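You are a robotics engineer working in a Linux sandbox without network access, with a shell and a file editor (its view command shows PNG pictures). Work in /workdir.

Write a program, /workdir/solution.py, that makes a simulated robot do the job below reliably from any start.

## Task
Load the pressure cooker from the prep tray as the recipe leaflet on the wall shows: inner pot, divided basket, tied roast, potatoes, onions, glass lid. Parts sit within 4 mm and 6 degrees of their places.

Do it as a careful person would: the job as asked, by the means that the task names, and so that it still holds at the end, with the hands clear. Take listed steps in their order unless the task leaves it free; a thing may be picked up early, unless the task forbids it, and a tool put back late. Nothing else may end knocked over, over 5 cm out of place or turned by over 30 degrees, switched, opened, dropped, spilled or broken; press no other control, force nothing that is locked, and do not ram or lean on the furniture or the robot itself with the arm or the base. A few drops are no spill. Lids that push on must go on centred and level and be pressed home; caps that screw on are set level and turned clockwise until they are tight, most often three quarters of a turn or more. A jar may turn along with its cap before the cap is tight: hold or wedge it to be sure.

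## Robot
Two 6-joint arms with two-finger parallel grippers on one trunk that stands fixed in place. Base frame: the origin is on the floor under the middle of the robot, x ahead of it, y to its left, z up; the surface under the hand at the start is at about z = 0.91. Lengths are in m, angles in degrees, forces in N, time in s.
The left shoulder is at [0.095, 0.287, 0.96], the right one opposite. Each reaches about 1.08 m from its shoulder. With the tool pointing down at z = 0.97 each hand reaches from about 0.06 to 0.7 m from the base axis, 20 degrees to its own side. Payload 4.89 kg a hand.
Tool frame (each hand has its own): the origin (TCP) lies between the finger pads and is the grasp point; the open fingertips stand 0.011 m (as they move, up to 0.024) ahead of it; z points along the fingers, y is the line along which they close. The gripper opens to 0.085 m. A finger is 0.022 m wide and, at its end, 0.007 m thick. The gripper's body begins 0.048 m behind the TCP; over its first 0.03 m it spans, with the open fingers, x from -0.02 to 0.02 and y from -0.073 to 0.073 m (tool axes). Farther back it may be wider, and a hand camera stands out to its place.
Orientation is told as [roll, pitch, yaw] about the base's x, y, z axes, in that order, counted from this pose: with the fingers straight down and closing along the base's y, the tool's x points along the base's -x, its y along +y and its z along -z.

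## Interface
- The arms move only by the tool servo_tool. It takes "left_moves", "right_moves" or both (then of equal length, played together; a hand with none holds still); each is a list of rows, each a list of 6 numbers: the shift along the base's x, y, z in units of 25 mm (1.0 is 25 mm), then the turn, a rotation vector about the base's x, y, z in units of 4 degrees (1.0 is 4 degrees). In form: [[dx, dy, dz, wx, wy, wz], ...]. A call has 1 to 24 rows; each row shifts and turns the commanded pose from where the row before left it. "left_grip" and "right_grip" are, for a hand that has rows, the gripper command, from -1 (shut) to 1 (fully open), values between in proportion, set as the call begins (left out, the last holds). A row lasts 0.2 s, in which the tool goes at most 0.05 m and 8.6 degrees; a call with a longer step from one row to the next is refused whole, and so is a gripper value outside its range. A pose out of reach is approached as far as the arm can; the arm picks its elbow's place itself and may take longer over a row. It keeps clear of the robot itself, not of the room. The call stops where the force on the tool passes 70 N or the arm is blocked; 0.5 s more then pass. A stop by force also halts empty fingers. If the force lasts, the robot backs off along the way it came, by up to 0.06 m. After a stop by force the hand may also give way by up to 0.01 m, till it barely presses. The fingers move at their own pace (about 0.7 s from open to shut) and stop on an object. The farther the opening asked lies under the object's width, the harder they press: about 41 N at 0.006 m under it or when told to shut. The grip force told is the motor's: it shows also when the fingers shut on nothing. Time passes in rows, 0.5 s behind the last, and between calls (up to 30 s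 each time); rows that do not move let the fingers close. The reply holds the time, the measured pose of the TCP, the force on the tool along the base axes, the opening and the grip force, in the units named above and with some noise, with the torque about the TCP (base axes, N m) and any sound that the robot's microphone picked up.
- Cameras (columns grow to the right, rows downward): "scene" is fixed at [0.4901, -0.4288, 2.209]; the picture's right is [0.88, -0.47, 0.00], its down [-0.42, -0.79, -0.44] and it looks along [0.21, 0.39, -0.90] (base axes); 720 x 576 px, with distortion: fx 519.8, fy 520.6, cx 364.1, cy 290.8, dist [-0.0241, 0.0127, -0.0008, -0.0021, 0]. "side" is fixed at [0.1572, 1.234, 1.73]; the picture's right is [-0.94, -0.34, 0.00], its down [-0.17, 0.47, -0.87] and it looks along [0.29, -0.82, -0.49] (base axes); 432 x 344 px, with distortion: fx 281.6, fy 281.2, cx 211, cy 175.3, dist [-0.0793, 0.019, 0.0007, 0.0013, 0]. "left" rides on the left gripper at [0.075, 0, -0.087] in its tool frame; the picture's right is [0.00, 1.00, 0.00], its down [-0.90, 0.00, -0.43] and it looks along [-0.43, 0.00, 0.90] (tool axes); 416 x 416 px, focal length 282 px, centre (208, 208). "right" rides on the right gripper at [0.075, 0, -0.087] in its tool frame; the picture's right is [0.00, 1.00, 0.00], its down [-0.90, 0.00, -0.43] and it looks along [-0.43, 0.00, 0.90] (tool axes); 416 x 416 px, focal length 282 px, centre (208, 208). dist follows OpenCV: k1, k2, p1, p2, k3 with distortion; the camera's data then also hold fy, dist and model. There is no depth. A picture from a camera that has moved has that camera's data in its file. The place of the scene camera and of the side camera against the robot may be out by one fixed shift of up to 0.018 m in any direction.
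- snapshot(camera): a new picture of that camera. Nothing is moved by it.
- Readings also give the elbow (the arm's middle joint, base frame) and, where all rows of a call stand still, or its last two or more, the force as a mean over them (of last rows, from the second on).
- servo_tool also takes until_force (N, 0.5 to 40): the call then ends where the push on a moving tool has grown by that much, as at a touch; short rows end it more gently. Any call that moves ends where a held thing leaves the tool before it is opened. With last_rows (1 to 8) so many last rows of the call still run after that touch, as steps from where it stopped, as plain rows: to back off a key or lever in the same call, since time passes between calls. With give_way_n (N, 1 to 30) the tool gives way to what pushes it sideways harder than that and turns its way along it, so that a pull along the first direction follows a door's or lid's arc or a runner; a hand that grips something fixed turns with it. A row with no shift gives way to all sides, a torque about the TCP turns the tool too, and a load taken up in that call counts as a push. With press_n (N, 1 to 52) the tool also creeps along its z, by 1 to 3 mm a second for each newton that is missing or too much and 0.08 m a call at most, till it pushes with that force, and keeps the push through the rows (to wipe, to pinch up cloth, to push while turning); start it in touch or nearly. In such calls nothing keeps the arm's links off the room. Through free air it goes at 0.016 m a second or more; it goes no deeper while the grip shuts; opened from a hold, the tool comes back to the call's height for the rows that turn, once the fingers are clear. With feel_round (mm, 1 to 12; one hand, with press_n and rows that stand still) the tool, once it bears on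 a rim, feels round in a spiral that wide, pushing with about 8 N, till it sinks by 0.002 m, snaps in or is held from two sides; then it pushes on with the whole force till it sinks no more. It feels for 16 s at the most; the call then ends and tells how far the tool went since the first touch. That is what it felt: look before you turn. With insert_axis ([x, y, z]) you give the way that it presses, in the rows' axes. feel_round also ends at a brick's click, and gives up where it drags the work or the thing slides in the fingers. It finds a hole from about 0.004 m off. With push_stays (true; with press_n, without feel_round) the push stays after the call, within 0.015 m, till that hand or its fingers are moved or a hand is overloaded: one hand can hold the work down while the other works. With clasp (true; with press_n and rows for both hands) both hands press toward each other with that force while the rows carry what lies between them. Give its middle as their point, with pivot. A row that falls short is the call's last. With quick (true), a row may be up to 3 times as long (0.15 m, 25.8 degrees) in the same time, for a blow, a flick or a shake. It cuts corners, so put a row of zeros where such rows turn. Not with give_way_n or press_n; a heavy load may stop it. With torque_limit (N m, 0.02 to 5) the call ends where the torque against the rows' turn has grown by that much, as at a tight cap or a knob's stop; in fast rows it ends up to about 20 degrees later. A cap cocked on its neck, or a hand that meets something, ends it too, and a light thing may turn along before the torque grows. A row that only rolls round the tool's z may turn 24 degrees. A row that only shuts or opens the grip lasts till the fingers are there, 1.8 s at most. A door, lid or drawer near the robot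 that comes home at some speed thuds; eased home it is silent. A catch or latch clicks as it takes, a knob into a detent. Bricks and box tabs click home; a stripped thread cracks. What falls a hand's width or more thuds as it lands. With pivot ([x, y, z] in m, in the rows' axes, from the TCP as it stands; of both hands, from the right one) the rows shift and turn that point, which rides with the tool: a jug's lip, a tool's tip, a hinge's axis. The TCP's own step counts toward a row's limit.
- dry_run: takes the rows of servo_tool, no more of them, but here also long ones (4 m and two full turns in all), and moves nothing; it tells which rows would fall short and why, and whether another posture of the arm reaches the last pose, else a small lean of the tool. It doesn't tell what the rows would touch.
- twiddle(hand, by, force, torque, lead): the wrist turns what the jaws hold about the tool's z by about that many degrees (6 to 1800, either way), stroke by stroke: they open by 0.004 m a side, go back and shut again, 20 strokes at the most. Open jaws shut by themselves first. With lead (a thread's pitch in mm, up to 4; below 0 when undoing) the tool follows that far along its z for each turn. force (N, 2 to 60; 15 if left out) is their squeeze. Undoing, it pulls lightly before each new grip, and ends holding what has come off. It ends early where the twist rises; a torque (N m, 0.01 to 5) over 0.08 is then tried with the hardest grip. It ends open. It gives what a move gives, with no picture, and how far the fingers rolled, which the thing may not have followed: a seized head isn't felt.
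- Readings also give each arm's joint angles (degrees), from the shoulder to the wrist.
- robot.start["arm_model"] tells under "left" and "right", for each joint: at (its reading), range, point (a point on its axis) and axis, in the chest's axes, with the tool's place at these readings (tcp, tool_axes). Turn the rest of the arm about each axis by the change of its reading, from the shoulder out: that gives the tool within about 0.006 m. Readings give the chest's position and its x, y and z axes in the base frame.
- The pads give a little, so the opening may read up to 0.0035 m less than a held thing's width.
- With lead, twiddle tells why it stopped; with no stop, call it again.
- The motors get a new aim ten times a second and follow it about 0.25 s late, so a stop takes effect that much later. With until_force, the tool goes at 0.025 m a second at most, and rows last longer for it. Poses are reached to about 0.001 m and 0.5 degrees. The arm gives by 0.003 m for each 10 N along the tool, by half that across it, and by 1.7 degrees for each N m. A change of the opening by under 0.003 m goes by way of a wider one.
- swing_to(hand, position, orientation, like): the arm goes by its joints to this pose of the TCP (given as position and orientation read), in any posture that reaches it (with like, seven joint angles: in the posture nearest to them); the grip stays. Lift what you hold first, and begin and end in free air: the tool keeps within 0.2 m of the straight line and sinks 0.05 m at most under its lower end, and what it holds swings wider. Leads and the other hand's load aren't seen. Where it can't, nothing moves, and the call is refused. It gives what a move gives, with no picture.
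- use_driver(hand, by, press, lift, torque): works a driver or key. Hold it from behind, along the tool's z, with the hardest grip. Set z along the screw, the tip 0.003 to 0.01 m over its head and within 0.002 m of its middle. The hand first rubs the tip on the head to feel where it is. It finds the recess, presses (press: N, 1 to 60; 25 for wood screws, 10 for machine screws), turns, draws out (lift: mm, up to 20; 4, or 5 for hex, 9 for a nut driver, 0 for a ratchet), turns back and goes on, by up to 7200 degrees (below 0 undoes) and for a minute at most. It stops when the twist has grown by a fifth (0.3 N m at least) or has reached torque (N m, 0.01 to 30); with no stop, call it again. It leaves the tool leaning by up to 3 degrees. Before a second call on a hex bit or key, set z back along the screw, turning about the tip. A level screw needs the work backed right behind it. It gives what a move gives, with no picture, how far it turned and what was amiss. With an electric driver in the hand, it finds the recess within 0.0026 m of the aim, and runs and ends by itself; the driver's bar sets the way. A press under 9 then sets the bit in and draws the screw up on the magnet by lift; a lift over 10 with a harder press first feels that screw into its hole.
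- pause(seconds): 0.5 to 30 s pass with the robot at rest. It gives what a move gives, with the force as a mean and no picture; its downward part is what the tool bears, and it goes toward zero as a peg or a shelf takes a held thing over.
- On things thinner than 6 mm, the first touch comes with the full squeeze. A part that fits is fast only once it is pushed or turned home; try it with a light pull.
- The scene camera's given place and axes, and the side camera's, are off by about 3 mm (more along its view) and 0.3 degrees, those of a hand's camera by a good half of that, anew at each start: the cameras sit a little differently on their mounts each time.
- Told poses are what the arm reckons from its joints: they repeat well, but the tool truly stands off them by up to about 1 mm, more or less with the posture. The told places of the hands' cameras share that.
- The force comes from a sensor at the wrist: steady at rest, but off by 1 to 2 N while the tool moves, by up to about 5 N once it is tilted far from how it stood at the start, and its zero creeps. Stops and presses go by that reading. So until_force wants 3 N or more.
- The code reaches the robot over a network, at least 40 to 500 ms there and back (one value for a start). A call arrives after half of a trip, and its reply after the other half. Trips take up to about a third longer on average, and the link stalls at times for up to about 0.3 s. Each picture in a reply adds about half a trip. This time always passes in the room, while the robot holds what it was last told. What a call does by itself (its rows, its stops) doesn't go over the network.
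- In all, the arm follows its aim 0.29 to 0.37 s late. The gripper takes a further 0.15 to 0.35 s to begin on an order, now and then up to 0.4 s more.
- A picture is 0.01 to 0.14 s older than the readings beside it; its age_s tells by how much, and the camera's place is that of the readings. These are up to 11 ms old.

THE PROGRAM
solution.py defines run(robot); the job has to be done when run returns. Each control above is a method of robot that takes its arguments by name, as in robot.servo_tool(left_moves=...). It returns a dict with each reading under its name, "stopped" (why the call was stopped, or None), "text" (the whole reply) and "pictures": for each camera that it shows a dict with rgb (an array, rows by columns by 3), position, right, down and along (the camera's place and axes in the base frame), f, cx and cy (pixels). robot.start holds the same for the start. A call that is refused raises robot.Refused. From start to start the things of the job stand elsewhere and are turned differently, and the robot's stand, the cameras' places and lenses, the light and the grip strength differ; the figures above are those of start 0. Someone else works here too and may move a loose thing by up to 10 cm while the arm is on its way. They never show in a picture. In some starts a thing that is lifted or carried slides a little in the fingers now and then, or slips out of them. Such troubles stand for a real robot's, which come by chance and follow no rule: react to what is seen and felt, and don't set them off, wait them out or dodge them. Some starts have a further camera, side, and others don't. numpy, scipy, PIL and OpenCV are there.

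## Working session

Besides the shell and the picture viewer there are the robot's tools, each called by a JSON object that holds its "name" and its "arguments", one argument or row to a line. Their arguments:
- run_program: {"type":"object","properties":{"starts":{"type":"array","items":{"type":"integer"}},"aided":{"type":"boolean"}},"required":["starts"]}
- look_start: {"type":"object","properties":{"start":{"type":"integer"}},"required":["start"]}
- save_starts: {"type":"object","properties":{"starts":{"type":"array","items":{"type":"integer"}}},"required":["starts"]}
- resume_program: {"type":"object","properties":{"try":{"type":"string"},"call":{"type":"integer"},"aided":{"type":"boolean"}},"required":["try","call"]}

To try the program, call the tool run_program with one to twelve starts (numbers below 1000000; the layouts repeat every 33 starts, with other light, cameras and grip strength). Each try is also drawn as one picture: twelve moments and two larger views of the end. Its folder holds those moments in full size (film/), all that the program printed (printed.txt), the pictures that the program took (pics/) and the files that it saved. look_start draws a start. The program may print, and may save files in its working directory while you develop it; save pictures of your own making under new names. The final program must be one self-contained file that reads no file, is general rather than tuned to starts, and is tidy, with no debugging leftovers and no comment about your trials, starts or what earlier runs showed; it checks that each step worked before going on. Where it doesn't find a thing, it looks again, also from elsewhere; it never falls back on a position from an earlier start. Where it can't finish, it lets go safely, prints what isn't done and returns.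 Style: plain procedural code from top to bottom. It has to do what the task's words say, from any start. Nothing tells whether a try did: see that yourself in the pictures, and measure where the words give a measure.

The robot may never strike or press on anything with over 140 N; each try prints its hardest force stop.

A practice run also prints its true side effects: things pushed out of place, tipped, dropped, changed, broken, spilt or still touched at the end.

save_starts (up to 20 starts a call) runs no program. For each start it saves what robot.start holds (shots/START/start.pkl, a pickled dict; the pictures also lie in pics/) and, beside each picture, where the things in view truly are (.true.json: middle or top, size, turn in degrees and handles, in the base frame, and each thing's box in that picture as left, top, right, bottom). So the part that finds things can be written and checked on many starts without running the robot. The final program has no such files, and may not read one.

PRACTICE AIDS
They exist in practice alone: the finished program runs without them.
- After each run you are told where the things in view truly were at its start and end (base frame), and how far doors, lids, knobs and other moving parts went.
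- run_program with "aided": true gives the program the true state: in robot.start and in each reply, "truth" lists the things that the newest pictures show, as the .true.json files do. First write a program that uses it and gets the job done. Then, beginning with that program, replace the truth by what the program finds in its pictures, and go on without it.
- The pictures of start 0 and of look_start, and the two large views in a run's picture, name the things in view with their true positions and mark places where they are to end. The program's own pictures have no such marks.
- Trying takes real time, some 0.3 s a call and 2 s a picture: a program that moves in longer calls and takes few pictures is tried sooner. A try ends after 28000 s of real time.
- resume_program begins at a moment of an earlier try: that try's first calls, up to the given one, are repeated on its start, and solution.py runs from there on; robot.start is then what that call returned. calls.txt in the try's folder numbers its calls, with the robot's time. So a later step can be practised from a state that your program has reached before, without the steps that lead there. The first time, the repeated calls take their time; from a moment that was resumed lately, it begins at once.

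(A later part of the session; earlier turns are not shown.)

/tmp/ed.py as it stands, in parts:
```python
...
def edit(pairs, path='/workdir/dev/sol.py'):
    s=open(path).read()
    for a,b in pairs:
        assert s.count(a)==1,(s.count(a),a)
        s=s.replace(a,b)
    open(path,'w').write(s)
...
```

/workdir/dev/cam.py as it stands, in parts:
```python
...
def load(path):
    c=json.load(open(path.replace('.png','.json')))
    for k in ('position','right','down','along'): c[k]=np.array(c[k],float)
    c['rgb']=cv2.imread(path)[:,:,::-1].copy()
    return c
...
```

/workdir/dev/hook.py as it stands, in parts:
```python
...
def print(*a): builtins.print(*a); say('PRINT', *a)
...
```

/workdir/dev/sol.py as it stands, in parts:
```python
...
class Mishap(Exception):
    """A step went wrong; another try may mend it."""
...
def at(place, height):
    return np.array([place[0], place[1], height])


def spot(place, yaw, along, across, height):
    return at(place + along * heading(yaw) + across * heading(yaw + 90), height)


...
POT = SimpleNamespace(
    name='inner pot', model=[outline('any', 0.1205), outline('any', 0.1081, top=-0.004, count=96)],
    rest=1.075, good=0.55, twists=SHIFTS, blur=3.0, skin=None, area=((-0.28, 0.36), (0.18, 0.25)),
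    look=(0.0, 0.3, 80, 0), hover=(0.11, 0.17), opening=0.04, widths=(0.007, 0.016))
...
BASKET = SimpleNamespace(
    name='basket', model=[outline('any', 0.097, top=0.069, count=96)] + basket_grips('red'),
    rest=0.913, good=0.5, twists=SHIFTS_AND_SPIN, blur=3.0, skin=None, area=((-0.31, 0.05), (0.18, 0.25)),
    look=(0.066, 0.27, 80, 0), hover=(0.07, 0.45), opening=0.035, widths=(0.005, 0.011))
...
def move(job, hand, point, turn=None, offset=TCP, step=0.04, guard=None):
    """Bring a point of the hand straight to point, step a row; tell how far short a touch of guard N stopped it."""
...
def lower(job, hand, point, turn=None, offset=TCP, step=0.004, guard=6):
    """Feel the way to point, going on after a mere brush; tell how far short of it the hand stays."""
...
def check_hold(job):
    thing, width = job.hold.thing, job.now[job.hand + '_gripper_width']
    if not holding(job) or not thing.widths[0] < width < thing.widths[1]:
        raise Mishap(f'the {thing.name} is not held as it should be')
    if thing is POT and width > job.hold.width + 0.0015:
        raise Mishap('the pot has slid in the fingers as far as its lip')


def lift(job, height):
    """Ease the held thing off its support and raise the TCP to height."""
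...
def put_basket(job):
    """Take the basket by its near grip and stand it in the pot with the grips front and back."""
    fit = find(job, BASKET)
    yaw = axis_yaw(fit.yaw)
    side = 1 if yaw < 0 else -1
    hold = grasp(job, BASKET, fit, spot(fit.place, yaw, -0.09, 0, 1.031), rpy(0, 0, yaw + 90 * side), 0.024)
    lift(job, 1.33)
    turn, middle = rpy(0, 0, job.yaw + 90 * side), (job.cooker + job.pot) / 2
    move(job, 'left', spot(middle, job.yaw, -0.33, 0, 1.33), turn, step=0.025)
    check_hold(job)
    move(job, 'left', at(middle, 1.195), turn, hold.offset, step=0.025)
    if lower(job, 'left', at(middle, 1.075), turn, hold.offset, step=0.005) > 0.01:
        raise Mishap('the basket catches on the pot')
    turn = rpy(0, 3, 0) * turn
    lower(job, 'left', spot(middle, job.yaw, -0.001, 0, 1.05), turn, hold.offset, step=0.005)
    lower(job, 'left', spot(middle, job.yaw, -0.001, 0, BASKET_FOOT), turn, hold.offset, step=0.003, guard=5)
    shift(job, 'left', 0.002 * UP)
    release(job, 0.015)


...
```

```bash
cd /workdir && sed -n 800,1130p dev/sol.py; cat dev/hook.py
```

```text
    fit = find(job, DIVIDER)
    slot = in_basket(job, -0.0008, side * 0.035, DIVIDER_FOOT)
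    pitch = max(-9, least_pitch(at(slot, 1.155), 0))
    hold = grasp(job, DIVIDER, fit, fit.place + 0.082 * UP, rpy(0, pitch, axis_yaw(fit.yaw)), 0.007)
    lift(job, 1.29)
    turn = rpy(0, pitch, job.basket.yaw)
    move(job, 'left', at(slot, 1.2), turn, hold.offset, step=0.03)
    check_hold(job)
    move(job, 'left', at(slot, 1.1), turn, hold.offset, step=0.015)
    if lower(job, 'left', slot - 0.002 * UP, turn, hold.offset) > 0.015:
        raise Mishap('the divider misses its guides')
    shift(job, 'left', 0.001 * UP)
    release(job, 0.02)


def divider_placed(job, side):
    view = peek(job)
    see_basket(job, view)
    slot = in_basket(job, 0, side * 0.035, DIVIDER_FOOT)
    fit = refine(DIVIDER.model, [view], slot, job.basket.turn, SHIFTS)
    note_miss(job, job.step, gap(fit.place, slot))
    return fit.score > 0.8 * DIVIDER.good and gap(fit.place, slot) < 0.007


def see_held_roast(job):
    """The fit of the roast between the fingers, where it may have slid along or down, and dipped."""
    view = photo(job, 'left')
    twists = np.array([np.r_[view.turn.apply(by), view.turn.apply(about)] for by, about in
                       (([0.002, 0, 0], TCP), ([0, 0, 0.002], TCP), (TCP, [0, 1.5, 0]))])
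    place, turn = view.tcp + view.turn.apply(job.hold.offset), view.turn * job.hold.twist
    fit = refine(ROAST.model, [view], place, turn, twists, span=3)
    fit.view, fit.along = view, view.turn.inv().apply(fit.place - view.tcp)[0]
    return fit


def marbling(fit, along=0.0, roll=0.0):
    """The pattern on the roast's back as a unit vector, supposing that it is shifted and rolled from its fit."""
    points = fit.place + (ROAST_BACK + [along, 0, 0]) @ (fit.turn * rpy(roll, 0, 0)).as_matrix().T
    redness = sample(fit.view.tones[..., 1], project(fit.view, points))
    redness -= cv2.GaussianBlur(redness, (0, 0), 5)
    return unit((redness - redness.mean(1, keepdims=True)).ravel())


def roast_roll(before, after):
    """How far the roast has rolled about its length between two fits."""
    pattern, trials = marbling(before), itertools.product(np.arange(-4, 5) / 1000, np.arange(-15, 15, 0.25))
    return max(trials, key=lambda trial: marbling(after, *trial) @ pattern)[1]


def put_roast(job):
    """Take the roast by its middle, lower it between the dividers' tabs and let it slide home between their plates."""
    if gap(job.basket.place, job.cooker) > 0.0028:
        basket_placed(job)
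    fit = find(job, ROAST)
    if job.relay is None:
        relay = np.maximum(fit.place, [0, -0.16, 0])
        job.relay = relay + max(0, gap(relay, SHOULDERS['left']) - 0.78) * unit(SHOULDERS['left'] - relay)
    hold = grasp(job, ROAST, fit, fit.place, rpy(0, 0, axis_yaw(fit.yaw)), 0.01)
    taken = see_held_roast(job)
    lift(job, 1.235)
    turn = rpy(0, 0, job.basket.yaw)
    move(job, 'left', in_basket(job, 0, 0, 1.22), turn, hold.offset, step=0.025)
    check_hold(job)
    move(job, 'left', in_basket(job, 0, 0, 1.15), turn, hold.offset, step=0.015)
    fit = see_held_roast(job)
    if abs(roast_roll(taken, fit)) > 1.6 and job.tries_left > 3:
        raise Mishap('the roast has rolled in the fingers and would not land square')
    slid = fit.along - 0.0016 if fit.score > 0.2 else 0.0
    if lower(job, 'left', in_basket(job, -slid, 0, 1.1175), turn) > 0.006:
        raise Mishap('the roast does not pass between the dividers')
    release(job, 0.064)


def roast_placed(job):
    """Whether the roast lies between the dividers; if it lies to one side, it is first centred by its shoulders."""
    for along in (0.042, -0.036, None):
        view = peek(job)
        see_basket(job, view)
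        place, yaw = in_basket(job, 0, 0, ROAST_AXIS), job.basket.yaw
        fit = refine(LOADED_ROAST, [view], place, job.basket.turn, line(yaw), span=10)
        fit = refine(LOADED_ROAST, [view], fit.place, fit.turn, SHIFTS_AND_SPIN, span=3)
        if fit.score < 0.6:
            return False
        if abs((fit.place - place) @ heading(yaw + 90)) < 0.0018 or along is None:
            break
        pitch = least_pitch(in_basket(job, along, 0, 1.065), yaw, -0.02 * UP)
        tips, turn = in_basket(job, along, 0, 1.063 - 0.0002 * pitch), rpy(0, pitch, yaw)
        slide(job, tips + turn.apply(0.02 * UP), turn, (0.05, 0.036), tips, tips)
    note_miss(job, ROAST.name, gap(fit.place, place), fit.yaw - yaw)
    return True


def free_yaw(fit):
    """The yaw at which the fingers come down on the plainest ground beside a vegetable, clear of its neighbours."""
    others = [other.place for thing in (POTATO, ONION) for other in search(thing, [fit.view], fit.place, (0.09, 0.09))
              if other.score > 0.8 * thing.good and gap(other.place, fit.place) > 0.03]
    edges = np.linalg.norm(edge_field(fit.view, 'any', 2.0), axis=2)

    def cost(yaw):
        prints = np.array([spot(fit.place, yaw, along, side * across, fit.place[2])
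                           for along in (-0.012, 0, 0.012) for across in (0.032, 0.04, 0.048) for side in (1, -1)])
        room = min([0.04] + [gap(point, other) for point in prints for other in others])
        return sample(edges, project(fit.view, prints)).mean() - 100 * room + 0.002 * abs(yaw)

    return min(range(-75, 76, 15), key=cost)


def fetch(job, thing, fit):
    """With the right hand, bring a vegetable to where the roast lay."""
    hold = grasp(job, thing, fit, fit.place, rpy(0, 0, free_yaw(fit)), 0.016)
    lift(job, 1.05)
    place = at(job.relay, thing.rest)
    move(job, 'right', at(place, 1.03), rpy(0, 0, 0), hold.offset, step=0.03)
    check_hold(job)
    move(job, 'right', place + 0.025 * UP, offset=hold.offset, step=0.015)
    lower(job, 'right', place + 0.001 * UP, offset=hold.offset, guard=4)
    release(job, thing.opening, 1.1)
    job.leads[thing.name][0], job.lifted = place, False


def vegetable_place(job, side, end):
    """The place in the far (end 1) or near (-1) half of a side's compartment."""
    return in_basket(job, 0.0255 * end, 0.0638 * side, VEGETABLE_MIDDLE)


def vegetable_turn(job, side, end, alone):
    """The hand's roll, pitch and yaw that fit between the walls there, with or without a neighbour."""
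    roll, pitch, skew = (9, -14, 15) if alone else (0, -13, 23)
    return -roll * end * side, pitch, job.basket.yaw + side * (90 - skew * end)


def put_vegetable(job, thing, side, end):
    """Lower a vegetable to its place, the far one first; the near one only as deep as the far one lets the fingers."""
    fit = find(job, thing)
    if job.hand == 'right':
        fetch(job, thing, fit)
        fit = find(job, thing)
    if job.hand == 'right':
        raise Mishap(f'the {thing.name} is still out of reach')
    roll, pitch, yaw = vegetable_turn(job, side, end, end > 0)
    turn = rpy(roll, pitch, free_yaw(fit))
    hold = grasp(job, thing, fit, fit.place + turn.apply([0.004, 0, 0]), turn, 0.018)
    lift(job, CLEAR)
    place = vegetable_place(job, side, end) + (0.004 if end > 0 else 0.0145) * UP
    move(job, 'left', at(place, 1.205), rpy(roll, pitch, yaw), hold.offset, step=0.03)
    check_hold(job)
    move(job, 'left', at(place, 1.12), offset=hold.offset, step=0.015)
    if lower(job, 'left', place, offset=hold.offset, guard=5) > 0.025:
        raise Mishap(f'the {thing.name} does not pass into its compartment')
    release(job, 0.0495)


def see_vegetables(job, side):
    """The fits, best first, of what lies in a side's compartment, with the holes in its floor smoothed away."""
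    view = peek(job, 0.035 * side)
    see_basket(job, view)
    view.tones, view.edges = cv2.medianBlur(view.tones, 5), {}
    fits = [refine(LOADED_VEGETABLE, [view], in_basket(job, along, 0.063 * side, VEGETABLE_MIDDLE), rpy(0, 0, 0),
                   SHIFTS, span=4) for along in (0.027, 0.009, -0.009, -0.027)]
    return distinct(fit for fit in fits if fit.score > 0.58)


def vegetable_placed(job, thing, side, end):
    """Whether the compartment holds what it should by now; what is off its place is first slid there by its top."""
    ends = (1,) if end > 0 else (1, -1)
    for tries_left in range(4, -1, -1):
        fits = see_vegetables(job, side)
        if len(fits) < len(ends):
            return False
        places = dict(zip(ends, sorted((fit.place for fit in fits[:len(ends)]), key=lambda place: -place[0])))
        miss, end = max((gap(places[end], vegetable_place(job, side, end)), end) for end in ends)
        if miss < 0.002 or not tries_left:
            break
        turn = rpy(*vegetable_turn(job, side, end, len(ends) == 1))
        tcp = at(places[end], 1.042 if len(ends) == 1 else 1.043) + turn.apply([0.005, 0, 0.0215])
        slide(job, tcp, turn, (0.0455, 0.033), places[end], vegetable_place(job, side, end))
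    note_miss(job, thing.name, miss)
    return True


def take_lid(job, fit):
    return grasp(job, LID, fit, fit.place + 0.035 * UP, rpy(0, -25, 25), 0.017)


def vent_spin(job, fit):
    """The turn that brings the lid's vent to the cooker's right, where the lid's flats face the pot's."""
    spins = np.arange(-40, 40, 0.5)
    scores = match(VENT, [fit.view], [fit.place + 0.085 * heading(job.yaw - 91.7 - spin) for spin in spins], fit.turn)
    return spins[scores.argmax()] if scores.max() > 0.45 else 0


def press_down(job, rows):
    """Play rows with a light push downward; give the height of the TCP after them."""
    for first in range(0, len(rows), 24):
        servo(job, 'left', rows[first:first + 24], press_n=8, insert_axis=[0, 0, -1])
    return height_of(job)


def seat_lid(job, turn):
    """Feel the height of the pot's rim, then stir the held lid about on it, at several turns, until it sinks in."""
    offset, still = job.hold.offset, np.zeros((8, 6))
    aside = job.pot + 0.01 * turn.apply([0, 1, 0])
    move(job, 'left', at(aside, POT_RIM + 0.015), turn, offset, step=0.01)
    check_hold(job)
    lower(job, 'left', at(aside, POT_RIM - 0.005), turn, offset, step=0.003, guard=5)
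    on_rim = height_of(job)
    stir = rows_between([(0.0028 * sway * heading(30 * n), rpy(0, 0, 2 * sway * np.sin(0.4 * n)))
                         for n, sway in enumerate(np.sin(np.linspace(0, np.pi, 49)))])
    for spin in FACET * np.array([0, 0.25, -0.25, 0.5, 0]):
        move(job, 'left', at(pose(job, 'left')[0], on_rim + 0.005), step=0.004)
        turned = rpy(0, 0, spin) * turn
        move(job, 'left', at(job.pot - turned.apply(offset), on_rim + 0.003), turned, step=0.004)
        job.lid_sunk = any(press_down(job, rows) < on_rim - 0.0057 for rows in (still, stir))
        if job.lid_sunk:
            break
    release(job, LID.opening, 1.3)


def put_lid(job):
    """Centre the load while the pot is still open, then take the lid by its knob and seat it in the pot's mouth."""
    if job.lid_sunk is None:
        basket_placed(job, 0.0014)
        job.lid_sunk = False
    fit = find(job, LID)
    spin = vent_spin(job, fit)
    hold = take_lid(job, fit)
    lift(job, hold.tcp[2] + 0.035)
    clear = np.array([min(hold.tcp[0], job.cooker[0] - 0.12), hold.tcp[1], hold.tcp[2] + 0.06])
    move(job, 'left', clear, step=0.02)
    move(job, 'left', at(clear, 1.25), step=0.025)
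    check_hold(job)
    move(job, 'left', at(job.pot, 1.195), rpy(0, 0, spin) * hold.turn, hold.offset, step=0.025)
    seat_lid(job, job.turns['left'])


def centring(job, lid):
    """The shift and spin of the seated lid that bring it, and the basket seen through it, into line with the cooker."""
    basket = refine(COVERED_BASKET, [lid.view], at(lid.place, BASKET_FOOT), rpy(0, 0, job.yaw), SHIFTS_AND_SPIN, span=3)
    if basket.score < 0.4 or gap(basket.place, lid.place) > 0.006:
        return at(job.cooker - lid.place, 0) - [0.0009, 0, 0], 0.0
    return at(job.cooker - (lid.place + 2 * basket.place) / 3, 0) - [0.0006, 0, 0], job.yaw - basket.yaw


def lid_placed(job):
    """Whether the lid is on the pot; it is first seated again if it has not sunk in, and centres the load."""
    for tries_left in range(4, -1, -1):
        view = look_at_cooker(job)
        start = at(job.pot, LID_FOOT if job.lid_sunk else POT_RIM - 0.001)
        knob = refine(LID.model[1:], [view], start, rpy(0, 0, 0), SHIFTS, span=8)
        if knob.score < 0.67:
            return False
        fit = refine(LID.model, [view], knob.place, knob.turn, SHIFTS)
        fit.view = view
        by, spin = centring(job, fit)
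        if job.lid_sunk and np.linalg.norm(by) < 0.0012 and abs(spin) < 1.2 or not tries_left:
            break
        hold = take_lid(job, fit)
        if job.lid_sunk:
            tcp, turn = pose(job, 'left')
            for slack in (1, 0):
                move(job, 'left', tcp + turn.apply(hold.offset) + by + slack * min(0.0015, gap(by, TCP)) * unit(by),
                     rpy(0, 0, spin + slack * np.clip(spin, -1, 1)) * turn, hold.offset, step=0.001)
            release(job, LID.opening, 1.3)
        else:
            shift(job, 'left', 0.015 * UP, step=0.005)
            seat_lid(job, rpy(0, 0, vent_spin(job, fit)) * hold.turn)
    note_miss(job, LID.name, np.linalg.norm(fit.place - at(job.cooker, LID_FOOT)), spin)
    return True


STEPS = [
    ('find the cooker', COOKER, find_cooker, cooker_found, ()),
    ('inner pot', POT, put_pot, pot_placed, ()),
    ('basket', BASKET, put_basket, basket_placed, ()),
    ('left divider', DIVIDER, put_divider, divider_placed, (1,)),
    ('right divider', DIVIDER, put_divider, divider_placed, (-1,)),
    ('roast', ROAST, put_roast, roast_placed, ()),
    ('first potato', POTATO, put_vegetable, vegetable_placed, (POTATO, -1, 1)),
    ('second potato', POTATO, put_vegetable, vegetable_placed, (POTATO, -1, -1)),
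    ('first onion', ONION, put_vegetable, vegetable_placed, (ONION, 1, 1)),
    ('second onion', ONION, put_vegetable, vegetable_placed, (ONION, 1, -1)),
    ('lid', LID, put_lid, lid_placed, ()),
]


def work_at(job, name, thing, put, placed, details):
    """Do a step until its check passes, letting go safely after each mishap; what was lifted is looked for first."""
    job.step, job.lifted = name, False
    for tries_left in range(8, -1, -1):
        job.tries_left = tries_left
        try:
            if not job.lifted:
                put(job, *details)
            if placed(job, *details):
                job.leads[thing.name] = job.leads[thing.name][1:]
                return True
            print(f'{name}: not seen in its place')
            job.lifted = False
        except (Mishap, job.robot.Refused) as mishap:
            print(f'{name}: {mishap}')
            let_go(job)
    return False


def run(robot):
    job = SimpleNamespace(robot=robot, now=robot.start, hand='left', hold=None, surveys=0, leads={}, flaws={},
                          cooker=None, relay=None, lid_sunk=None, mounts={},
                          turns={hand: rpy(0, 0, 0) for hand in SHOULDERS},
                          counter={hand: np.zeros(3) for hand in SHOULDERS})
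    to_do = list(STEPS)
    try:
        survey(job)
        while to_do and work_at(job, *to_do[0]):
            to_do.pop(0)
        park(job, job.hand)
    except (Mishap, Missing, robot.Refused) as trouble:
        print(f'Stopping: {trouble}')
    for name, flaw in job.flaws.items():
        print(f'{name}: {flaw}')
    print('Not done: ' + ', '.join(step[0] for step in to_do) if to_do else 'The cooker is loaded.')


# ======== dev hook (logging only)
import builtins, inspect, io, pickle, traceback, time
np.set_printoptions(precision=1, suppress=True, linewidth=220)
BUF = io.StringIO(); LOG = []; H = SimpleNamespace(calls=0, truth=[], job=None, c=None)
def say(*a): builtins.print(*a, file=BUF)
def print(*a): builtins.print(*a); say('PRINT', *a)
TRUE = {'cooker': ('pressure cooker', .121), 'inner pot': ('inner pot', .083), 'basket': ('roasting basket', -.065), 'divider': ('basket divider', -.041),
        'roast': ('tied roast', 0), 'potato': ('red potato', 0), 'onion': ('white onion', 0), 'lid': ('glass lid', -.0245)}
def callers(n=3):
    f = [s.function for s in inspect.stack(0) if not s.function.startswith(('_', '<')) and s.function not in ('callers', 'run', 'work_at')]
    f = f[:next((i for i, x in enumerate(f) if x not in globals()), len(f))]
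    return '<'.join(f[:n])
class Spy:
    def __init__(s, r): s.r = r; s.start = r.start; s.Refused = r.Refused
    def __getattr__(s, k):
        def _f(**kw):
            H.calls += 1; out = getattr(s.r, k)(**kw)
            if k == 'snapshot':
                t = out.get('truth', []); H.truth = t if isinstance(t, list) else t['things']; cam = kw['camera']; j = H.job
                LOG.append(dict(tag=callers(5), call=H.calls, cam=cam, pic=dict(out['pictures'][cam]), truth=H.truth, now={a: b for a, b in j.now.items() if a not in ('pictures', 'truth', 'arm_model')}, mount=j.mounts.get(cam), counter=j.counter.get(cam)))
                for x in H.truth:
                    if x['name'] == 'pressure cooker' and H.c is None: H.c = at(x['centre'], 0)
            return out
        return _f
def mm(v): return str(np.round(np.array(v) * 1000, 1).tolist()).replace(' ', '')
def _wrap(name, after):
    f = globals()[name]
    def _g(*a, **k):
        try: out = f(*a, **k)
        except Mishap as e:
            if name == 'servo': say('   #%d MISHAP' % H.calls, callers(), str(e)[:60], _state(a[0], a[1]))
            raise
        after(out, *a, **k); return out
    globals()[name] = _g
def _state(j, h):
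    r = j.now; return 't%.0f p%s o%s F%s w%.4f g%.0f %s' % (r['time_s'], mm(r[h + '_position'] - (H.c if H.c is not None else 0)), r[h + '_orientation'], r[h + '_force'], r[h + '_gripper_width'], r[h + '_grip_force'], [l for l in r['text'].split('\n') if 'hud' in l or 'ound:' in l] or '')
def _fit(out, model, views, *a, **k):
    c = callers()
    if c.startswith('search'): return
    th = [t for t in (COOKER, POT, BASKET, DIVIDER, ROAST, POTATO, ONION, LID) if t.model is model or t is BASKET and (model is LOADED_BASKET or model is COVERED_BASKET) or t is ROAST and model is LOADED_ROAST or t is POT and model is HELD_POT or t is LID and model[0] is LID.model[1]]
    if th: _report(c, th[0], out, ' last %.2f' % match(model, views[-1:], out.place, out.turn)[0] if len(views) > 1 else '')
def _report(c, th, out, extra=''):
    n, dz = TRUE[th.name]; t = sorted([x for x in H.truth if x['name'] == n], key=lambda x: gap(x['centre'], out.place))
    s = '   #%d %s %s score %.2f%s' % (H.calls, c, th.name, out.score, extra)
    if t:
        t = t[0]; s += ' err %s' % mm(out.place - t['centre'] - dz * UP) + (' yaw %.1f' % axis_yaw(out.yaw - t['yaw'] - (0 if th is ROAST else 90)) if len(th.twists) > 2 else '')
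        s += ' TRUE %s y%d t%d' % (mm(np.array(t['centre']) - (H.c if H.c is not None else 0)), t['yaw'], t['tilt'])
    say(s)
_wrap('refine', _fit)
_wrap('centring', lambda out, *a: say('   centring', mm(out[0]), '%.1f' % out[1]))
_wrap('look_closely', lambda out, j, h, th, g, a: _report('close ' + h, th, out) if out else say('   #%d close: no' % H.calls, th.name, g.round(2).tolist()))
_wrap('servo', lambda out, j, h, *a, **k: out and say('   #%d touch' % H.calls, callers(), _state(j, h)))
_wrap('squeeze', lambda out, j, th: say('   #%d shut' % H.calls, _state(j, j.hand)))
_wrap('survey', lambda out, j: say('#%d survey' % H.calls, {k: [p[:2].round(2).tolist() for p in v] for k, v in j.leads.items()}, {k: mm(v) for k, v in j.mounts.items()}))
_wrap('press_down', lambda out, j, rows: say('   press', len(rows), _state(j, 'left')))
_wrap('see_vegetables', lambda out, j, side: [_report('veg', POTATO if side < 0 else ONION, f, ' rel %s' % mm(j.basket.turn.inv().apply(f.place - j.basket.place)[:2])) for f in out])
_wrap('roast_roll', lambda out, a, b: say('   ROLL', out, 'ncc %.2f' % max(marbling(b, x / 1000, out) @ marbling(a) for x in range(-4, 5)), 'along', mm([a.along, b.along])))
_wrap('vent_spin', lambda out, *a: say('   vent', out))
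_wrap('free_yaw', lambda out, *a: say('   yaw', out))
_release = release
def release(job, *a): say('   #%d release' % H.calls, callers(), _state(job, job.hand)); _release(job, *a)
_work_at, _survey, _run = work_at, survey, run
def work_at(job, name, *a): say('#%d STEP' % H.calls, name, 't%.0f' % job.now['time_s']); return _work_at(job, name, *a)
def survey(job): H.job = job; _survey(job)
def run(robot):
    try: _run(Spy(robot))
    except Exception: print(traceback.format_exc())
    finally: pickle.dump(LOG, open('log.pkl', 'wb')); open('notes.txt', 'w').write(BUF.getvalue())
```

```bash
cd /workdir && cat dev/n.sh; W=200 dev/n.sh 040_start32 'basket' | head -50; ls runs | tail -20; cat dev/x7.py; cat dev/ed.py; cat dev/h2.py
```

```text
#!/bin/bash
# n.sh RUN from-step to-step
sed -n "/STEP $2/,/STEP ${3:-zzz}/p" /workdir/runs/$1/notes.txt | grep -v "survey {" | sed 's/release release</rel /; s/touch move</touch /; s/, /,/g; s/^  *//' | cut -c1-${W:-150}
#110 STEP basket t244
#113 close left basket score 0.67 err [-1.4,-4.5,1.0] yaw 2.1 TRUE [-303.0,80.0,977.0] y83 t2
#116 grasp<put_basket basket score 0.61 last 0.55 err [-0.9,-4.8,1.0] yaw 1.7 TRUE [-303.0,80.0,977.0] y83 t2
#119 shut t262 p[-393.6,83.8,1056.1] o[-0.2,0.1,85.0] F[0.0,0.2,-0.1] w0.0080 g24 
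#123 MISHAP move<put_basket stopped in row 9 (left hand): the force on the tool passed i t273 p[-236.9,8.1,1359.6] o[0.8,-0.3,87.7] F[-3.6,-0.8,4.5] w0.0100 g24 
PRINT basket: stopped in row 9 (left hand): the force on the tool passed its limit at 89 N (the readings are from after the stop); the commanded pose is now the measured one
#126 MISHAP move<travel<let_go stopped in row 4 (left hand): the held thing left the tool;  t279 p[-393.1,83.3,1357.7] o[0.0,0.3,84.4] F[-0.1,-0.9,-0.6] w0.0000 g20 
PRINT While putting the basket back: stopped in row 4 (left hand): the held thing left the tool; the commanded pose is now the measured one
#126 rel let_go t279 p[-393.1,83.3,1357.7] o[0.0,0.3,84.4] F[-0.1,-0.9,-0.6] w0.0000 g20 
#132 pot_placed<basket_placed inner pot score 1.33 err [-0.2,-1.6,-0.0] TRUE [1.0,0.0,1078.0] y-92 t0
#136 see_basket<basket_placed basket score 0.42 err [381.1,-73.3,88.0] yaw 16.0 TRUE [-387.0,72.0,977.0] y74 t2
PRINT basket: not seen in its place
#141 close left basket score 0.75 err [-0.8,-2.8,1.0] yaw -1.4 TRUE [-387.0,72.0,977.0] y74 t2
#144 grasp<put_basket basket score 0.58 last 0.32 err [-7.8,-7.1,1.0] yaw 2.6 TRUE [-380.0,76.0,977.0] y70 t2
PRINT basket: the basket is no longer where it was seen
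#144 rel let_go t309 p[-473.5,96.1,1124.8] o[0.0,0.0,72.5] F[0.3,-0.6,-0.4] w0.0352 g0 
#149 close left basket score 0.72 err [-1.7,-2.8,1.0] yaw 1.1 TRUE [-380.0,76.0,977.0] y70 t2
#152 grasp<put_basket basket score 0.79 last 0.91 err [-2.0,-2.5,1.0] yaw -1.3 TRUE [-380.0,76.0,977.0] y70 t2
#155 shut t331 p[-465.5,106.8,1054.4] o[-0.3,-0.4,68.8] F[1.2,0.6,-0.4] w0.0080 g24 
#159 MISHAP move<put_basket stopped in row 9 (left hand): the force on the tool passed i t342 p[-237.0,7.3,1358.9] o[1.6,-1.0,87.6] F[-4.2,-0.7,3.9] w0.0095 g24 
PRINT basket: stopped in row 9 (left hand): the force on the tool passed its limit at 80 N (the readings are from after the stop); the commanded pose is now the measured one
#161 MISHAP move<travel<let_go stopped in row 5 (left hand): the held thing left the tool;  t345 p[-256.1,16.1,1369.3] o[0.1,0.1,86.3] F[0.5,-1.3,-0.9] w0.0000 g20 ['heard: thud']
PRINT While putting the basket back: stopped in row 5 (left hand): the held thing left the tool; the commanded pose is now the measured one
#161 rel let_go t345 p[-256.1,16.1,1369.3] o[0.1,0.1,86.3] F[0.5,-1.3,-0.9] w0.0000 g20 ['heard: thud']
#167 pot_placed<basket_placed inner pot score 1.29 err [-0.1,-1.7,-0.0] TRUE [1.0,0.0,1078.0] y-92 t0
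#171 see_basket<basket_placed basket score 0.42 err [330.1,-65.6,54.0] yaw 6.5 TRUE [-336.0,63.0,1011.0] y84 t90
PRINT basket: not seen in its place
#174 close: no basket [0.33,0.43,0.91]
PRINT Stopping: no basket is to be seen
PRINT Not done: basket,left divider,right divider,roast,first potato,second potato,first onion,second onion,lid
037_start17
037_start18
037_start19
037_start20
037_start22
037_start25
037_start26
037_start27
037_start75
038_start10
039_start10
040_start10
040_start26
040_start28
040_start29
040_start31
040_start32
040_start49
040_start52
041_start32

def run(robot):
    ROLL, WIDTH, DY = 0, 0.085, 0.0
    job = SimpleNamespace(robot=robot, now=robot.pause(seconds=0.5), hand='left', hold=None, surveys=0, leads={}, cooker=None, mounts={}, counter={})
    job.turns = {hand: rpy(*job.now[hand + '_orientation']) for hand in SHOULDERS}
    def truth():
        t = robot.snapshot(camera='left')['truth']; t = t if isinstance(t, list) else t['things']
        return {x['name']: x for x in t}
    T = truth(); b = np.array(T['roasting basket']['centre']); yaw = T['roasting basket']['yaw'] % 180 - 90
    def see(tag):
        T = truth(); r = job.now; x = T['tied roast']
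        print(tag, ((np.array(r['left_position']) - at(b, 0)) * 1000).round(1).tolist(), r['left_orientation'], r['left_force'], r['left_gripper_width'], r['left_grip_force'],
              ((np.array(x['centre']) - at(b, 0)) * 1000).round().tolist(), x['yaw'], x['tilt'], x['foot_top_z'])
        return np.array(x['centre'])
    p = see('start'); tcp, turn = pose(job, 'left'); off = turn.inv().apply(p - tcp)
    lower(job, 'left', at(b, 1.1175 + off[2] + 0.0006 * abs(ROLL)) + [0.0016, DY, 0], rpy(ROLL, 0, yaw), off); see('low')
    set_grip(job, 'left', WIDTH); shift(job, 'left', 0.04 * UP); see('after')
import sys
def edit(pairs, path='/workdir/dev/sol.py'):
    s=open(path).read()
    for a,b in pairs:
        assert s.count(a)==1,(s.count(a),a)
        s=s.replace(a,b)
    open(path,'w').write(s)
def redef(name,new,path='/workdir/dev/sol.py'):
    s=open(path).read(); i=s.index('\ndef %s('%name)+1; j=s.find('\n\n\n',i); j=len(s) if j<0 else j
    open(path,'w').write(s[:i]+new.strip('\n')+(s[j:] or '\n'))
import sys; sys.path.insert(0,'/workdir/dev')
from lm import *
from st import hand
import sol; from sol import *
import os
np.set_printoptions(precision=1,suppress=True,linewidth=200)
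MOUNT=pickle.load(open('/workdir/dev/mounts.pkl','rb'))
WID={'survey':.085,'panel':.085,'cooker':.085,'pot':.085,'pot pre':.04,'pot placed':.085,'basket':.085,'basket pre':.035,'basket placed':.085,'divider':.085,'divider pre':.03,'divider placed':.085,'roast':.085,'roast pre':.085,'roast placed':.085,'veg':.085,'veg pre':.062,'veg placed':.085,'lid':.085,'lid pre':.065,'lid placed':.085}
def V(e):
    p,R=hand(e['pic'])
    if 'mount' in e: v=make_view(e['pic'],p,R,e['now'][e['cam']+'_gripper_width'],e['mount'],e['counter'])
    else: v=make_view(e['pic'],p,R,WID.get(e['tag'],{'basket':.008,'divider':.008,'roast':.056,'veg':.045,'lid':.045}.get(e['tag'].split()[0],0.013)),np.array(MOUNT.get((e['run'],e['cam']),np.zeros(3))),np.zeros(3))
    v.rgb=e['pic']['rgb']; return v
TRUE = {'cooker': ('pressure cooker', .121), 'inner pot': ('inner pot', .083), 'basket': ('roasting basket', -.065), 'divider': ('basket divider', -.041),
        'roast': ('tied roast', 0), 'potato': ('red potato', 0), 'onion': ('white onion', 0), 'lid': ('glass lid', -.0245)}
def T(e,th):
    n,dz=TRUE[th.name]
    return [SimpleNamespace(place=np.array(x['centre'])+dz*UP,yaw=axis_yaw(x['yaw']+(0 if th is ROAST else 90)),turn=rpy(0,0,axis_yaw(x['yaw']+(0 if th is ROAST else 90))),tilt=x['tilt'],raw=x) for x in e['truth'] if x['name']==n]
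def draw(v,model,place,turn,sc=2,crop=None,g=0.7,im=None):
    if im is None: im=cv2.resize((255*(v.rgb/255.)**g*(0.6+0.4*v.free[...,None])).astype(np.uint8),None,fx=sc,fy=sc,interpolation=cv2.INTER_CUBIC)
    A=[]
    for part in model:
        u,n=trace(part,v,place[None],turn.as_matrix()[None]); A.append(u[0])
        for q in u[0]: cv2.circle(im,(int((q[0]+.5)*sc*4),int((q[1]+.5)*sc*4)),4,(0,255,0),-1,shift=2)
    if crop:
        A=np.vstack(A); c=np.clip(((A.max(0)+A.min(0))/2*sc).astype(int),crop//2,416*sc-crop//2); im=im[c[1]-crop//2:c[1]+crop//2,c[0]-crop//2:c[0]+crop//2]
    return im
```

```bash
cd /workdir && for d in runs/037_* runs/040_*; do echo == $d; W=200 dev/n.sh $(basename $d) 'basket' 'left divider' | grep -E 'shut|release put_basket|touch.*put_basket|PRINT' | head -6; done; ls runs/041*; cat runs/041*/printed.txt | head -60
```

```text
== runs/037_start10
#54 shut t141 p[-419.7,65.4,1054.8] o[-0.2,-0.2,-68.1] F[0.2,-0.8,0.9] w0.0080 g44 
== runs/037_start15
#68 shut t162 p[-389.9,-15.8,1054.6] o[0.0,0.4,90.2] F[-0.4,-0.5,1.2] w0.0080 g40 
== runs/037_start16
PRINT basket: the basket is no longer where it was seen
PRINT basket: the basket is no longer where it was seen
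#71 shut t190 p[-402.6,96.1,1055.1] o[-0.3,-0.3,79.1] F[-0.2,0.2,0.5] w0.0080 g39 
== runs/037_start17
#68 shut t174 p[-432.6,66.7,1054.7] o[-0.3,-0.1,-93.3] F[-0.2,0.0,0.0] w0.0081 g42 
#76 touch lower<put_basket t200 p[-82.0,1.7,1149.3] o[-2.3,-0.1,-92.0] F[-1.4,1.1,-0.5] w0.0081 g41 
== runs/037_start18
#68 shut t172 p[-408.1,40.8,1056.1] o[0.4,-0.1,64.1] F[-1.1,0.1,0.9] w0.0081 g42 
#75 touch lower<put_basket t196 p[-82.6,3.5,1151.5] o[2.2,0.2,87.5] F[-0.7,-0.2,-2.4] w0.0081 g43 
== runs/037_start19
#117 shut t256 p[-351.1,138.5,1055.1] o[0.0,0.1,21.8] F[-0.7,0.5,0.9] w0.0079 g41 
PRINT basket: stopped in row 10 (left hand): the held thing left the tool; the commanded pose is now the measured one
PRINT basket: not seen in its place
#140 shut t295 p[-369.4,169.9,1055.9] o[0.0,0.3,22.5] F[-1.3,0.2,0.4] w0.0079 g40 
PRINT basket: stopped in row 8 (left hand): the held thing left the tool; the commanded pose is now the measured one
PRINT basket: not seen in its place
== runs/037_start20
#68 shut t175 p[-398.3,8.1,1055.4] o[0.0,0.0,88.1] F[0.2,0.3,1.0] w0.0081 g43 
== runs/037_start22
#69 shut t181 p[-366.5,-1.7,1055.2] o[-0.2,-0.1,-17.2] F[0.7,-0.5,0.4] w0.0084 g20 
#77 touch lower<put_basket t211 p[-83.0,2.7,1149.6] o[-2.2,-0.3,-91.8] F[0.4,-0.1,-2.1] w0.0081 g21 
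== runs/037_start25
#81 shut t205 p[-422.3,68.1,1055.0] o[-0.1,0.4,88.4] F[0.5,-0.1,1.7] w0.0080 g43 
#88 touch lower<put_basket t230 p[-84.2,4.0,1152.9] o[3.0,0.0,87.3] F[-0.5,-0.9,-1.6] w0.0080 g43 
#89 touch lower<put_basket t232 p[-84.4,4.0,1151.3] o[2.5,-0.1,87.1] F[-0.3,0.0,-1.3] w0.0080 g43 
#90 touch lower<put_basket t233 p[-84.3,3.9,1151.0] o[2.7,-0.2,87.0] F[-0.2,-0.7,-1.5] w0.0080 g42 
== runs/037_start26
PRINT Stopping: no basket is to be seen
PRINT Not done: basket,left divider,right divider,roast,first potato,second potato,first onion,second onion,lid
== runs/037_start27
#56 shut t152 p[-389.6,-14.9,1055.3] o[-0.5,-0.1,89.0] F[-0.1,0.4,0.5] w0.0081 g42 
== runs/037_start75
#56 shut t139 p[-441.9,13.8,1055.0] o[0.1,-0.2,-77.3] F[0.7,-0.8,0.9] w0.0079 g30 
== runs/040_start10
#56 shut t152 p[-419.7,65.4,1054.8] o[0.3,0.1,-68.2] F[0.0,-0.6,0.8] w0.0080 g44 
#64 touch lower<put_basket t177 p[-83.5,2.7,1150.4] o[-2.3,-0.2,-91.7] F[0.8,0.1,-2.6] w0.0080 g44 
#65 touch lower<put_basket t179 p[-83.5,3.1,1148.7] o[-2.2,0.0,-91.9] F[0.2,-0.9,-2.4] w0.0080 g44 
== runs/040_start26
#82 shut t206 p[-401.9,-11.6,1054.8] o[0.0,0.0,-89.1] F[0.7,-0.2,0.7] w0.0079 g26 
== runs/040_start28
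#77 shut t215 p[-396.3,1.9,1055.2] o[-0.2,0.1,88.2] F[0.3,-0.1,2.4] w0.0080 g42 
== runs/040_start29
#70 shut t177 p[-407.7,3.9,1054.4] o[0.0,0.2,83.1] F[0.3,0.0,0.8] w0.0081 g25 
== runs/040_start31
#69 shut t187 p[-327.6,134.1,1054.2] o[0.0,-0.2,12.8] F[0.7,-0.9,-0.5] w0.0081 g30 
== runs/040_start32
#119 shut t262 p[-393.6,83.8,1056.1] o[-0.2,0.1,85.0] F[0.0,0.2,-0.1] w0.0080 g24 
PRINT basket: stopped in row 9 (left hand): the force on the tool passed its limit at 89 N (the readings are from after the stop); the commanded pose is now the measured one
PRINT While putting the basket back: stopped in row 4 (left hand): the held thing left the tool; the commanded pose is now the measured one
PRINT basket: not seen in its place
PRINT basket: the basket is no longer where it was seen
#155 shut t331 p[-465.5,106.8,1054.4] o[-0.3,-0.4,68.8] F[1.2,0.6,-0.4] w0.0080 g24 
== runs/040_start49
#71 shut t180 p[-405.1,91.8,1055.0] o[0.2,-0.1,83.8] F[0.9,0.7,1.0] w0.0079 g27 
#78 touch lower<put_basket t204 p[-83.4,3.0,1148.7] o[2.4,-0.1,87.6] F[0.3,-0.3,-0.7] w0.0079 g27 
== runs/040_start52
#91 shut t235 p[-352.0,137.7,1054.7] o[0.3,-0.2,21.8] F[-1.1,0.4,0.1] w0.0080 g40 
PRINT basket: the basket is not held as it should be
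PRINT basket: not seen in its place
#111 shut t276 p[-352.3,152.2,1054.7] o[0.5,0.1,20.5] F[1.3,0.0,1.0] w0.0080 g40 
calls.txt
film
film.png
pics
printed.txt
solution.py
[0.3864, 0.3721, 1.3299] [-0.1, 0.0, 87.1] [-0.5, -0.6, -3.3] [0.08, 0.18, -0.01] 0.0083 [([0.473, 0.376, 1.246], 87.0, 4)]
[0.3864, 0.3721, 1.3299] [-0.1, 0.0, 87.1] [-0.5, -0.6, -3.3] [0.08, 0.18, -0.01] 0.0083 [([0.473, 0.376, 1.246], 87.0, 4)]
[0.4212, 0.3726, 1.3305] [-0.3, 0.0, 87.1] [-0.3, -0.3, -3.4] [0.03, 0.12, -0.01] 0.0095 [([0.488, 0.376, 1.224], 88.0, 18)]
[0.4426, 0.3726, 1.333] [-0.2, 0.0, 87.1] [-2.0, -0.8, 0.2] [0.13, 0.08, 0.0] 0.0095 [([0.508, 0.377, 1.225], 88.0, 19)]
[0.4426, 0.3726, 1.333] [-0.2, 0.0, 87.1] [-2.0, -0.8, 0.2] [0.13, 0.08, 0.0] 0.0095 [([0.508, 0.376, 1.225], 88.0, 19)]
```

```bash
cd /workdir && cat > dev/t1.py <<'E'
from h2 import *
ims=[]
for r in ('040_start32','040_start28'):
    L=pickle.load(open('/workdir/runs/%s/log.pkl'%r,'rb'))
    es=[e for e in L if 'put_basket' in e['tag']][:2]
    for e in es:
        print(r,e['tag'],[(x['centre'],x['tilt'],x.get('size')) for x in e['truth'] if 'roasting' in x['name']])
        ims.append(cv2.resize(e['pic']['rgb'],None,fx=1.3,fy=1.3,interpolation=cv2.INTER_CUBIC))
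cv2.imwrite('/workdir/view/a.png',np.vstack([np.hstack(ims[:2]),np.hstack(ims[2:4])])[...,::-1])
E
cd dev && python3 t1.py; cd ..; for d in runs/037_* runs/040_*; do W=200 dev/n.sh $(basename $d) 'basket' 'left divider' | grep -E 'grasp<put_basket' | head -1; done; cat dev/clear.py | head -40
```

```text
040_start32 photo<look_at<look_closely<find<put_basket [([0.412, 0.44, 0.977], 2, [0.196, 0.196, 0.13])]
040_start32 photo<grasp<put_basket [([0.412, 0.44, 0.977], 2, [0.196, 0.196, 0.13])]
040_start28 photo<look_at<look_closely<find<put_basket [([0.409, 0.41, 0.979], 0, [0.196, 0.196, 0.13])]
040_start28 photo<grasp<put_basket [([0.409, 0.41, 0.979], 0, [0.196, 0.196, 0.13])]
#51 grasp<put_basket basket score 0.84 last 0.95 err [-0.1,-0.7,1.0] yaw -2.1 TRUE [-336.0,100.0,977.0] y114 t2
#65 grasp<put_basket basket score 0.93 last 0.83 err [-0.2,0.0,-1.0] yaw -0.1 TRUE [-300.0,-15.0,979.0] y-90 t0
#52 grasp<put_basket basket score 0.68 last 0.49 err [-0.7,-2.8,1.0] yaw 3.1 TRUE [-315.0,83.0,977.0] y81 t2
#65 grasp<put_basket basket score 0.75 last 0.84 err [-0.3,-1.5,1.0] yaw -2.3 TRUE [-343.0,63.0,977.0] y-91 t2
#65 grasp<put_basket basket score 0.93 last 0.89 err [0.7,-1.6,-1.0] yaw -0.1 TRUE [-328.0,2.0,979.0] y64 t0
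#114 grasp<put_basket basket score 0.95 last 1.00 err [-0.3,-0.4,-1.0] yaw 0.6 TRUE [-318.0,55.0,979.0] y21 t0
#65 grasp<put_basket basket score 0.81 last 0.82 err [-0.7,-2.2,-1.0] yaw -1.2 TRUE [-308.0,7.0,979.0] y-91 t0
#66 grasp<put_basket basket score 0.62 last 0.74 err [-0.0,2.1,1.0] yaw 0.7 TRUE [-340.0,82.0,977.0] y162 t2
#78 grasp<put_basket basket score 0.69 last 0.58 err [-2.7,-1.9,1.0] yaw 2.3 TRUE [-330.0,67.0,977.0] y-94 t2
#53 grasp<put_basket basket score 0.79 last 0.79 err [0.3,-1.2,-1.0] yaw -0.9 TRUE [-300.0,-15.0,979.0] y-90 t0
#53 grasp<put_basket basket score 0.92 last 0.86 err [-1.7,-0.4,-1.0] yaw 0.4 TRUE [-353.0,33.0,979.0] y102 t0
#53 grasp<put_basket basket score 0.83 last 0.96 err [-0.2,-1.1,1.0] yaw -2.2 TRUE [-336.0,100.0,977.0] y114 t2
#79 grasp<put_basket basket score 0.88 last 0.80 err [0.0,-1.0,-1.0] yaw 0.0 TRUE [-312.0,-9.0,979.0] y-89 t0
#74 grasp<put_basket basket score 0.76 last 0.70 err [-0.2,-1.0,-1.0] yaw -0.7 TRUE [-306.0,0.0,979.0] y-91 t0
#67 grasp<put_basket basket score 0.85 last 0.77 err [-0.4,-1.2,-1.0] yaw -0.0 TRUE [-318.0,-6.0,979.0] y-97 t0
#66 grasp<put_basket basket score 1.06 last 1.00 err [-1.6,-0.2,-1.0] yaw 0.0 TRUE [-306.0,47.0,979.0] y-167 t0
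#116 grasp<put_basket basket score 0.61 last 0.55 err [-0.9,-4.8,1.0] yaw 1.7 TRUE [-303.0,80.0,977.0] y83 t2
#68 grasp<put_basket basket score 0.70 last 0.50 err [-0.7,-2.2,1.0] yaw 2.3 TRUE [-315.0,83.0,977.0] y81 t2
#88 grasp<put_basket basket score 0.98 last 0.97 err [-0.3,-0.5,-1.0] yaw 0.9 TRUE [-318.0,55.0,979.0] y21 t0
import numpy as np
from scipy.spatial.transform import Rotation as Rot
rpy=lambda r,p,y:Rot.from_euler('xyz',[r,p,y],degrees=True)
def box(x,y,z,s=0.004):
    g=[np.linspace(a,b,max(2,int(abs(b-a)/s)+1)) for a,b in (x,y,z)]
    P=np.stack(np.meshgrid(*g,indexing='ij'),-1); m=np.ones(P.shape[:3],bool); m[1:-1,1:-1,1:-1]=0
    return P[m]
def link(a,b,hx,r):
    out=[]
    for t in np.linspace(0,1,12):
        c=np.array(a)*(1-t)+np.array(b)*t
        for x in (-hx,0,hx):
            for q in np.arange(0,6.28,0.785): out.append([x,c[0]+r*np.cos(q),c[1]+r*np.sin(q)])
    return np.array(out)
def tip(w): return 0.024-0.0572*(1-np.cos(np.arcsin((w/2-0.005)/0.0572)))
def gripper(w):
    a=w/2; t=-tip(w)
    F=np.vstack([box((-.011,.011),(a,a+.007),(t,t+.038)),box((-.011,.011),(a,a+.0135),(t+.007,t+.04)),
       link((a+.008,t+.047),(a+.025,t+.051),0.014,0.006),link((a+.025,t+.051),(0.057+0.24*a,0.0615+0.55*a),0.007,0.006),link((a+.0075,t+.047),(0.0127,0.08),0.0185,0.005),link((0.057+0.24*a,0.0615+0.55*a),(0.03,0.085),0.009,0.006)])
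    th=np.arange(0,6.28,0.2); base=np.vstack([np.c_[0.0375*np.cos(th),0.0375*np.sin(th),np.full(len(th),z)] for z in (0.1,0.115,0.13,0.15,0.17)])
    cam=rpy(0,-25.5,0).apply(box((-.0125,.0125),(-.0175,.0175),(-.0125,.0125),0.008))+[-0.081,0,0.098]
    return np.vstack([F,F*[1,-1,1],box((-.015,.015),(-.03,.03),(.048,.1),0.01),base,cam,box((.028,.055),(-.018,.018),(.082,.12),0.008)])
def dbox(P,c,h):
    d=np.abs(P-c)-h; return np.linalg.norm(np.maximum(d,0),axis=-1)+np.minimum(d.max(-1),0)
def scene(P,others=(),roast=True,div=True):
    A=np.abs(P); A[...,2]=P[...,2]; r=np.hypot(P[...,0],P[...,1]); Q=np.stack([r,P[...,2]],-1)
    D={'wall':dbox(Q,np.array([0.096,1.0]),np.array([0.002,0.069])),'pot':dbox(Q,np.array([0.138,1.0]),np.array([0.03,0.161])),
       'grip':dbox(A,np.array([0.0905,0,1.09]),np.array([0.004,0.019,0.04])),'guide':dbox(A,np.array([0.085,0.035,1.0]),np.array([0.007,0.007,0.063]))}
    if div: D.update(plate=dbox(A,np.array([0,0.035,1.0]),np.array([0.0845,0.0015,0.07])),tab=dbox(A,np.array([0,0.035,1.082]),np.array([0.02,0.004,0.014])))
    if roast: D['roast']=dbox(P,np.array([0,0,1.042]),np.array([0.0495,0.0115,0.01]))-0.018
    for i,o in enumerate(others): D['veg%d'%i]=np.linalg.norm(P-o,axis=-1)-0.023
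    return {k:v.min() for k,v in D.items()}
if __name__=='__main__':
    G=np.vstack([gripper(0.045),gripper(0.052)])
    for name,others in (('first',[]),('second',[np.array([-0.026,0.063,1.036])])):
        res=[]
        for yaw in range(20,161,10):
            for pit in (-12,-8,-4,0,4):
                for roll in (-20,-10,-5,0,5,10):
                    R=rpy(roll,pit,yaw); W=R.apply(G+[0,0,0.016])+[0.026,0.063,1.036]
```

View /workdir/view/a.png

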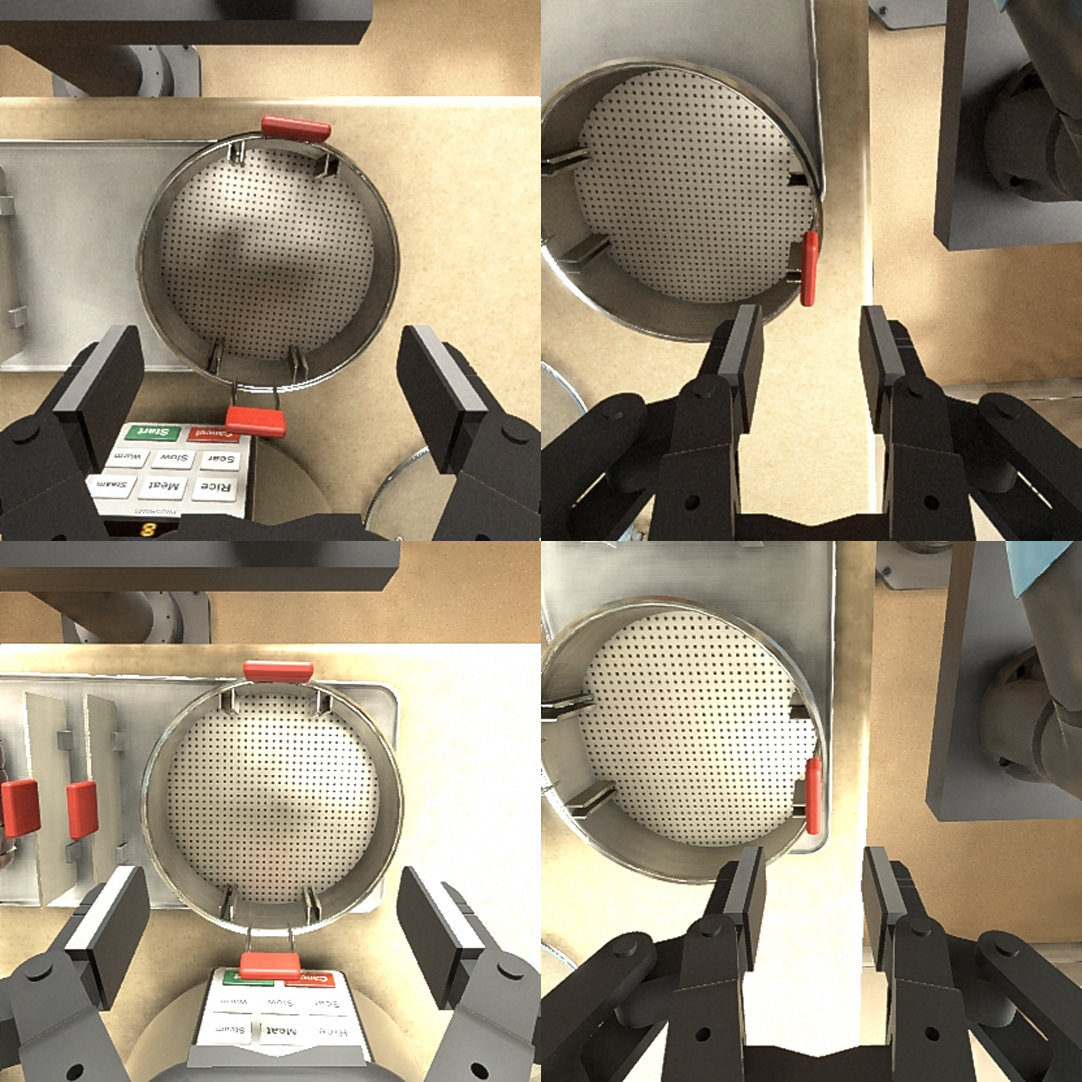

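```bash
cd /workdir && python3 - <<'E'
import sys; sys.path.insert(0,'dev')
from ed import *
edit([("""    if thing is POT and width > job.hold.width + 0.0015:
        raise Mishap('the pot has slid in the fingers as far as its lip')
""","""    if thing is POT and width > job.hold.width + 0.0015:
        raise Mishap('the pot has slid in the fingers as far as its lip')
    if thing is BASKET and width > job.hold.width + 0.0008:
        raise Mishap('the basket sags in the fingers')
"""),
("spot(fit.place, yaw, -0.09, 0, 1.031)","spot(fit.place, yaw, -0.09, 0, 1.02)"),
("    lift(job, 1.33)\n","    lift(job, 1.335)\n"),
("spot(middle, job.yaw, -0.33, 0, 1.33)","spot(middle, job.yaw, -0.33, 0, 1.335)"),
("""    move(job, 'left', at(middle, 1.195), turn, hold.offset, step=0.025)
    if lower(job, 'left', at(middle, 1.075)""","""    if move(job, 'left', at(middle, 1.2), turn, hold.offset, step=0.02, guard=12) > 0.003:
        raise Mishap('the basket hangs too low to pass over the cooker')
    if lower(job, 'left', at(middle, 1.075)"""),
])
E
cat dev/sol.py dev/hook.py > solution.py; python3 -c "import ast;ast.parse(open('solution.py').read())"
```

```text
(no output)
```

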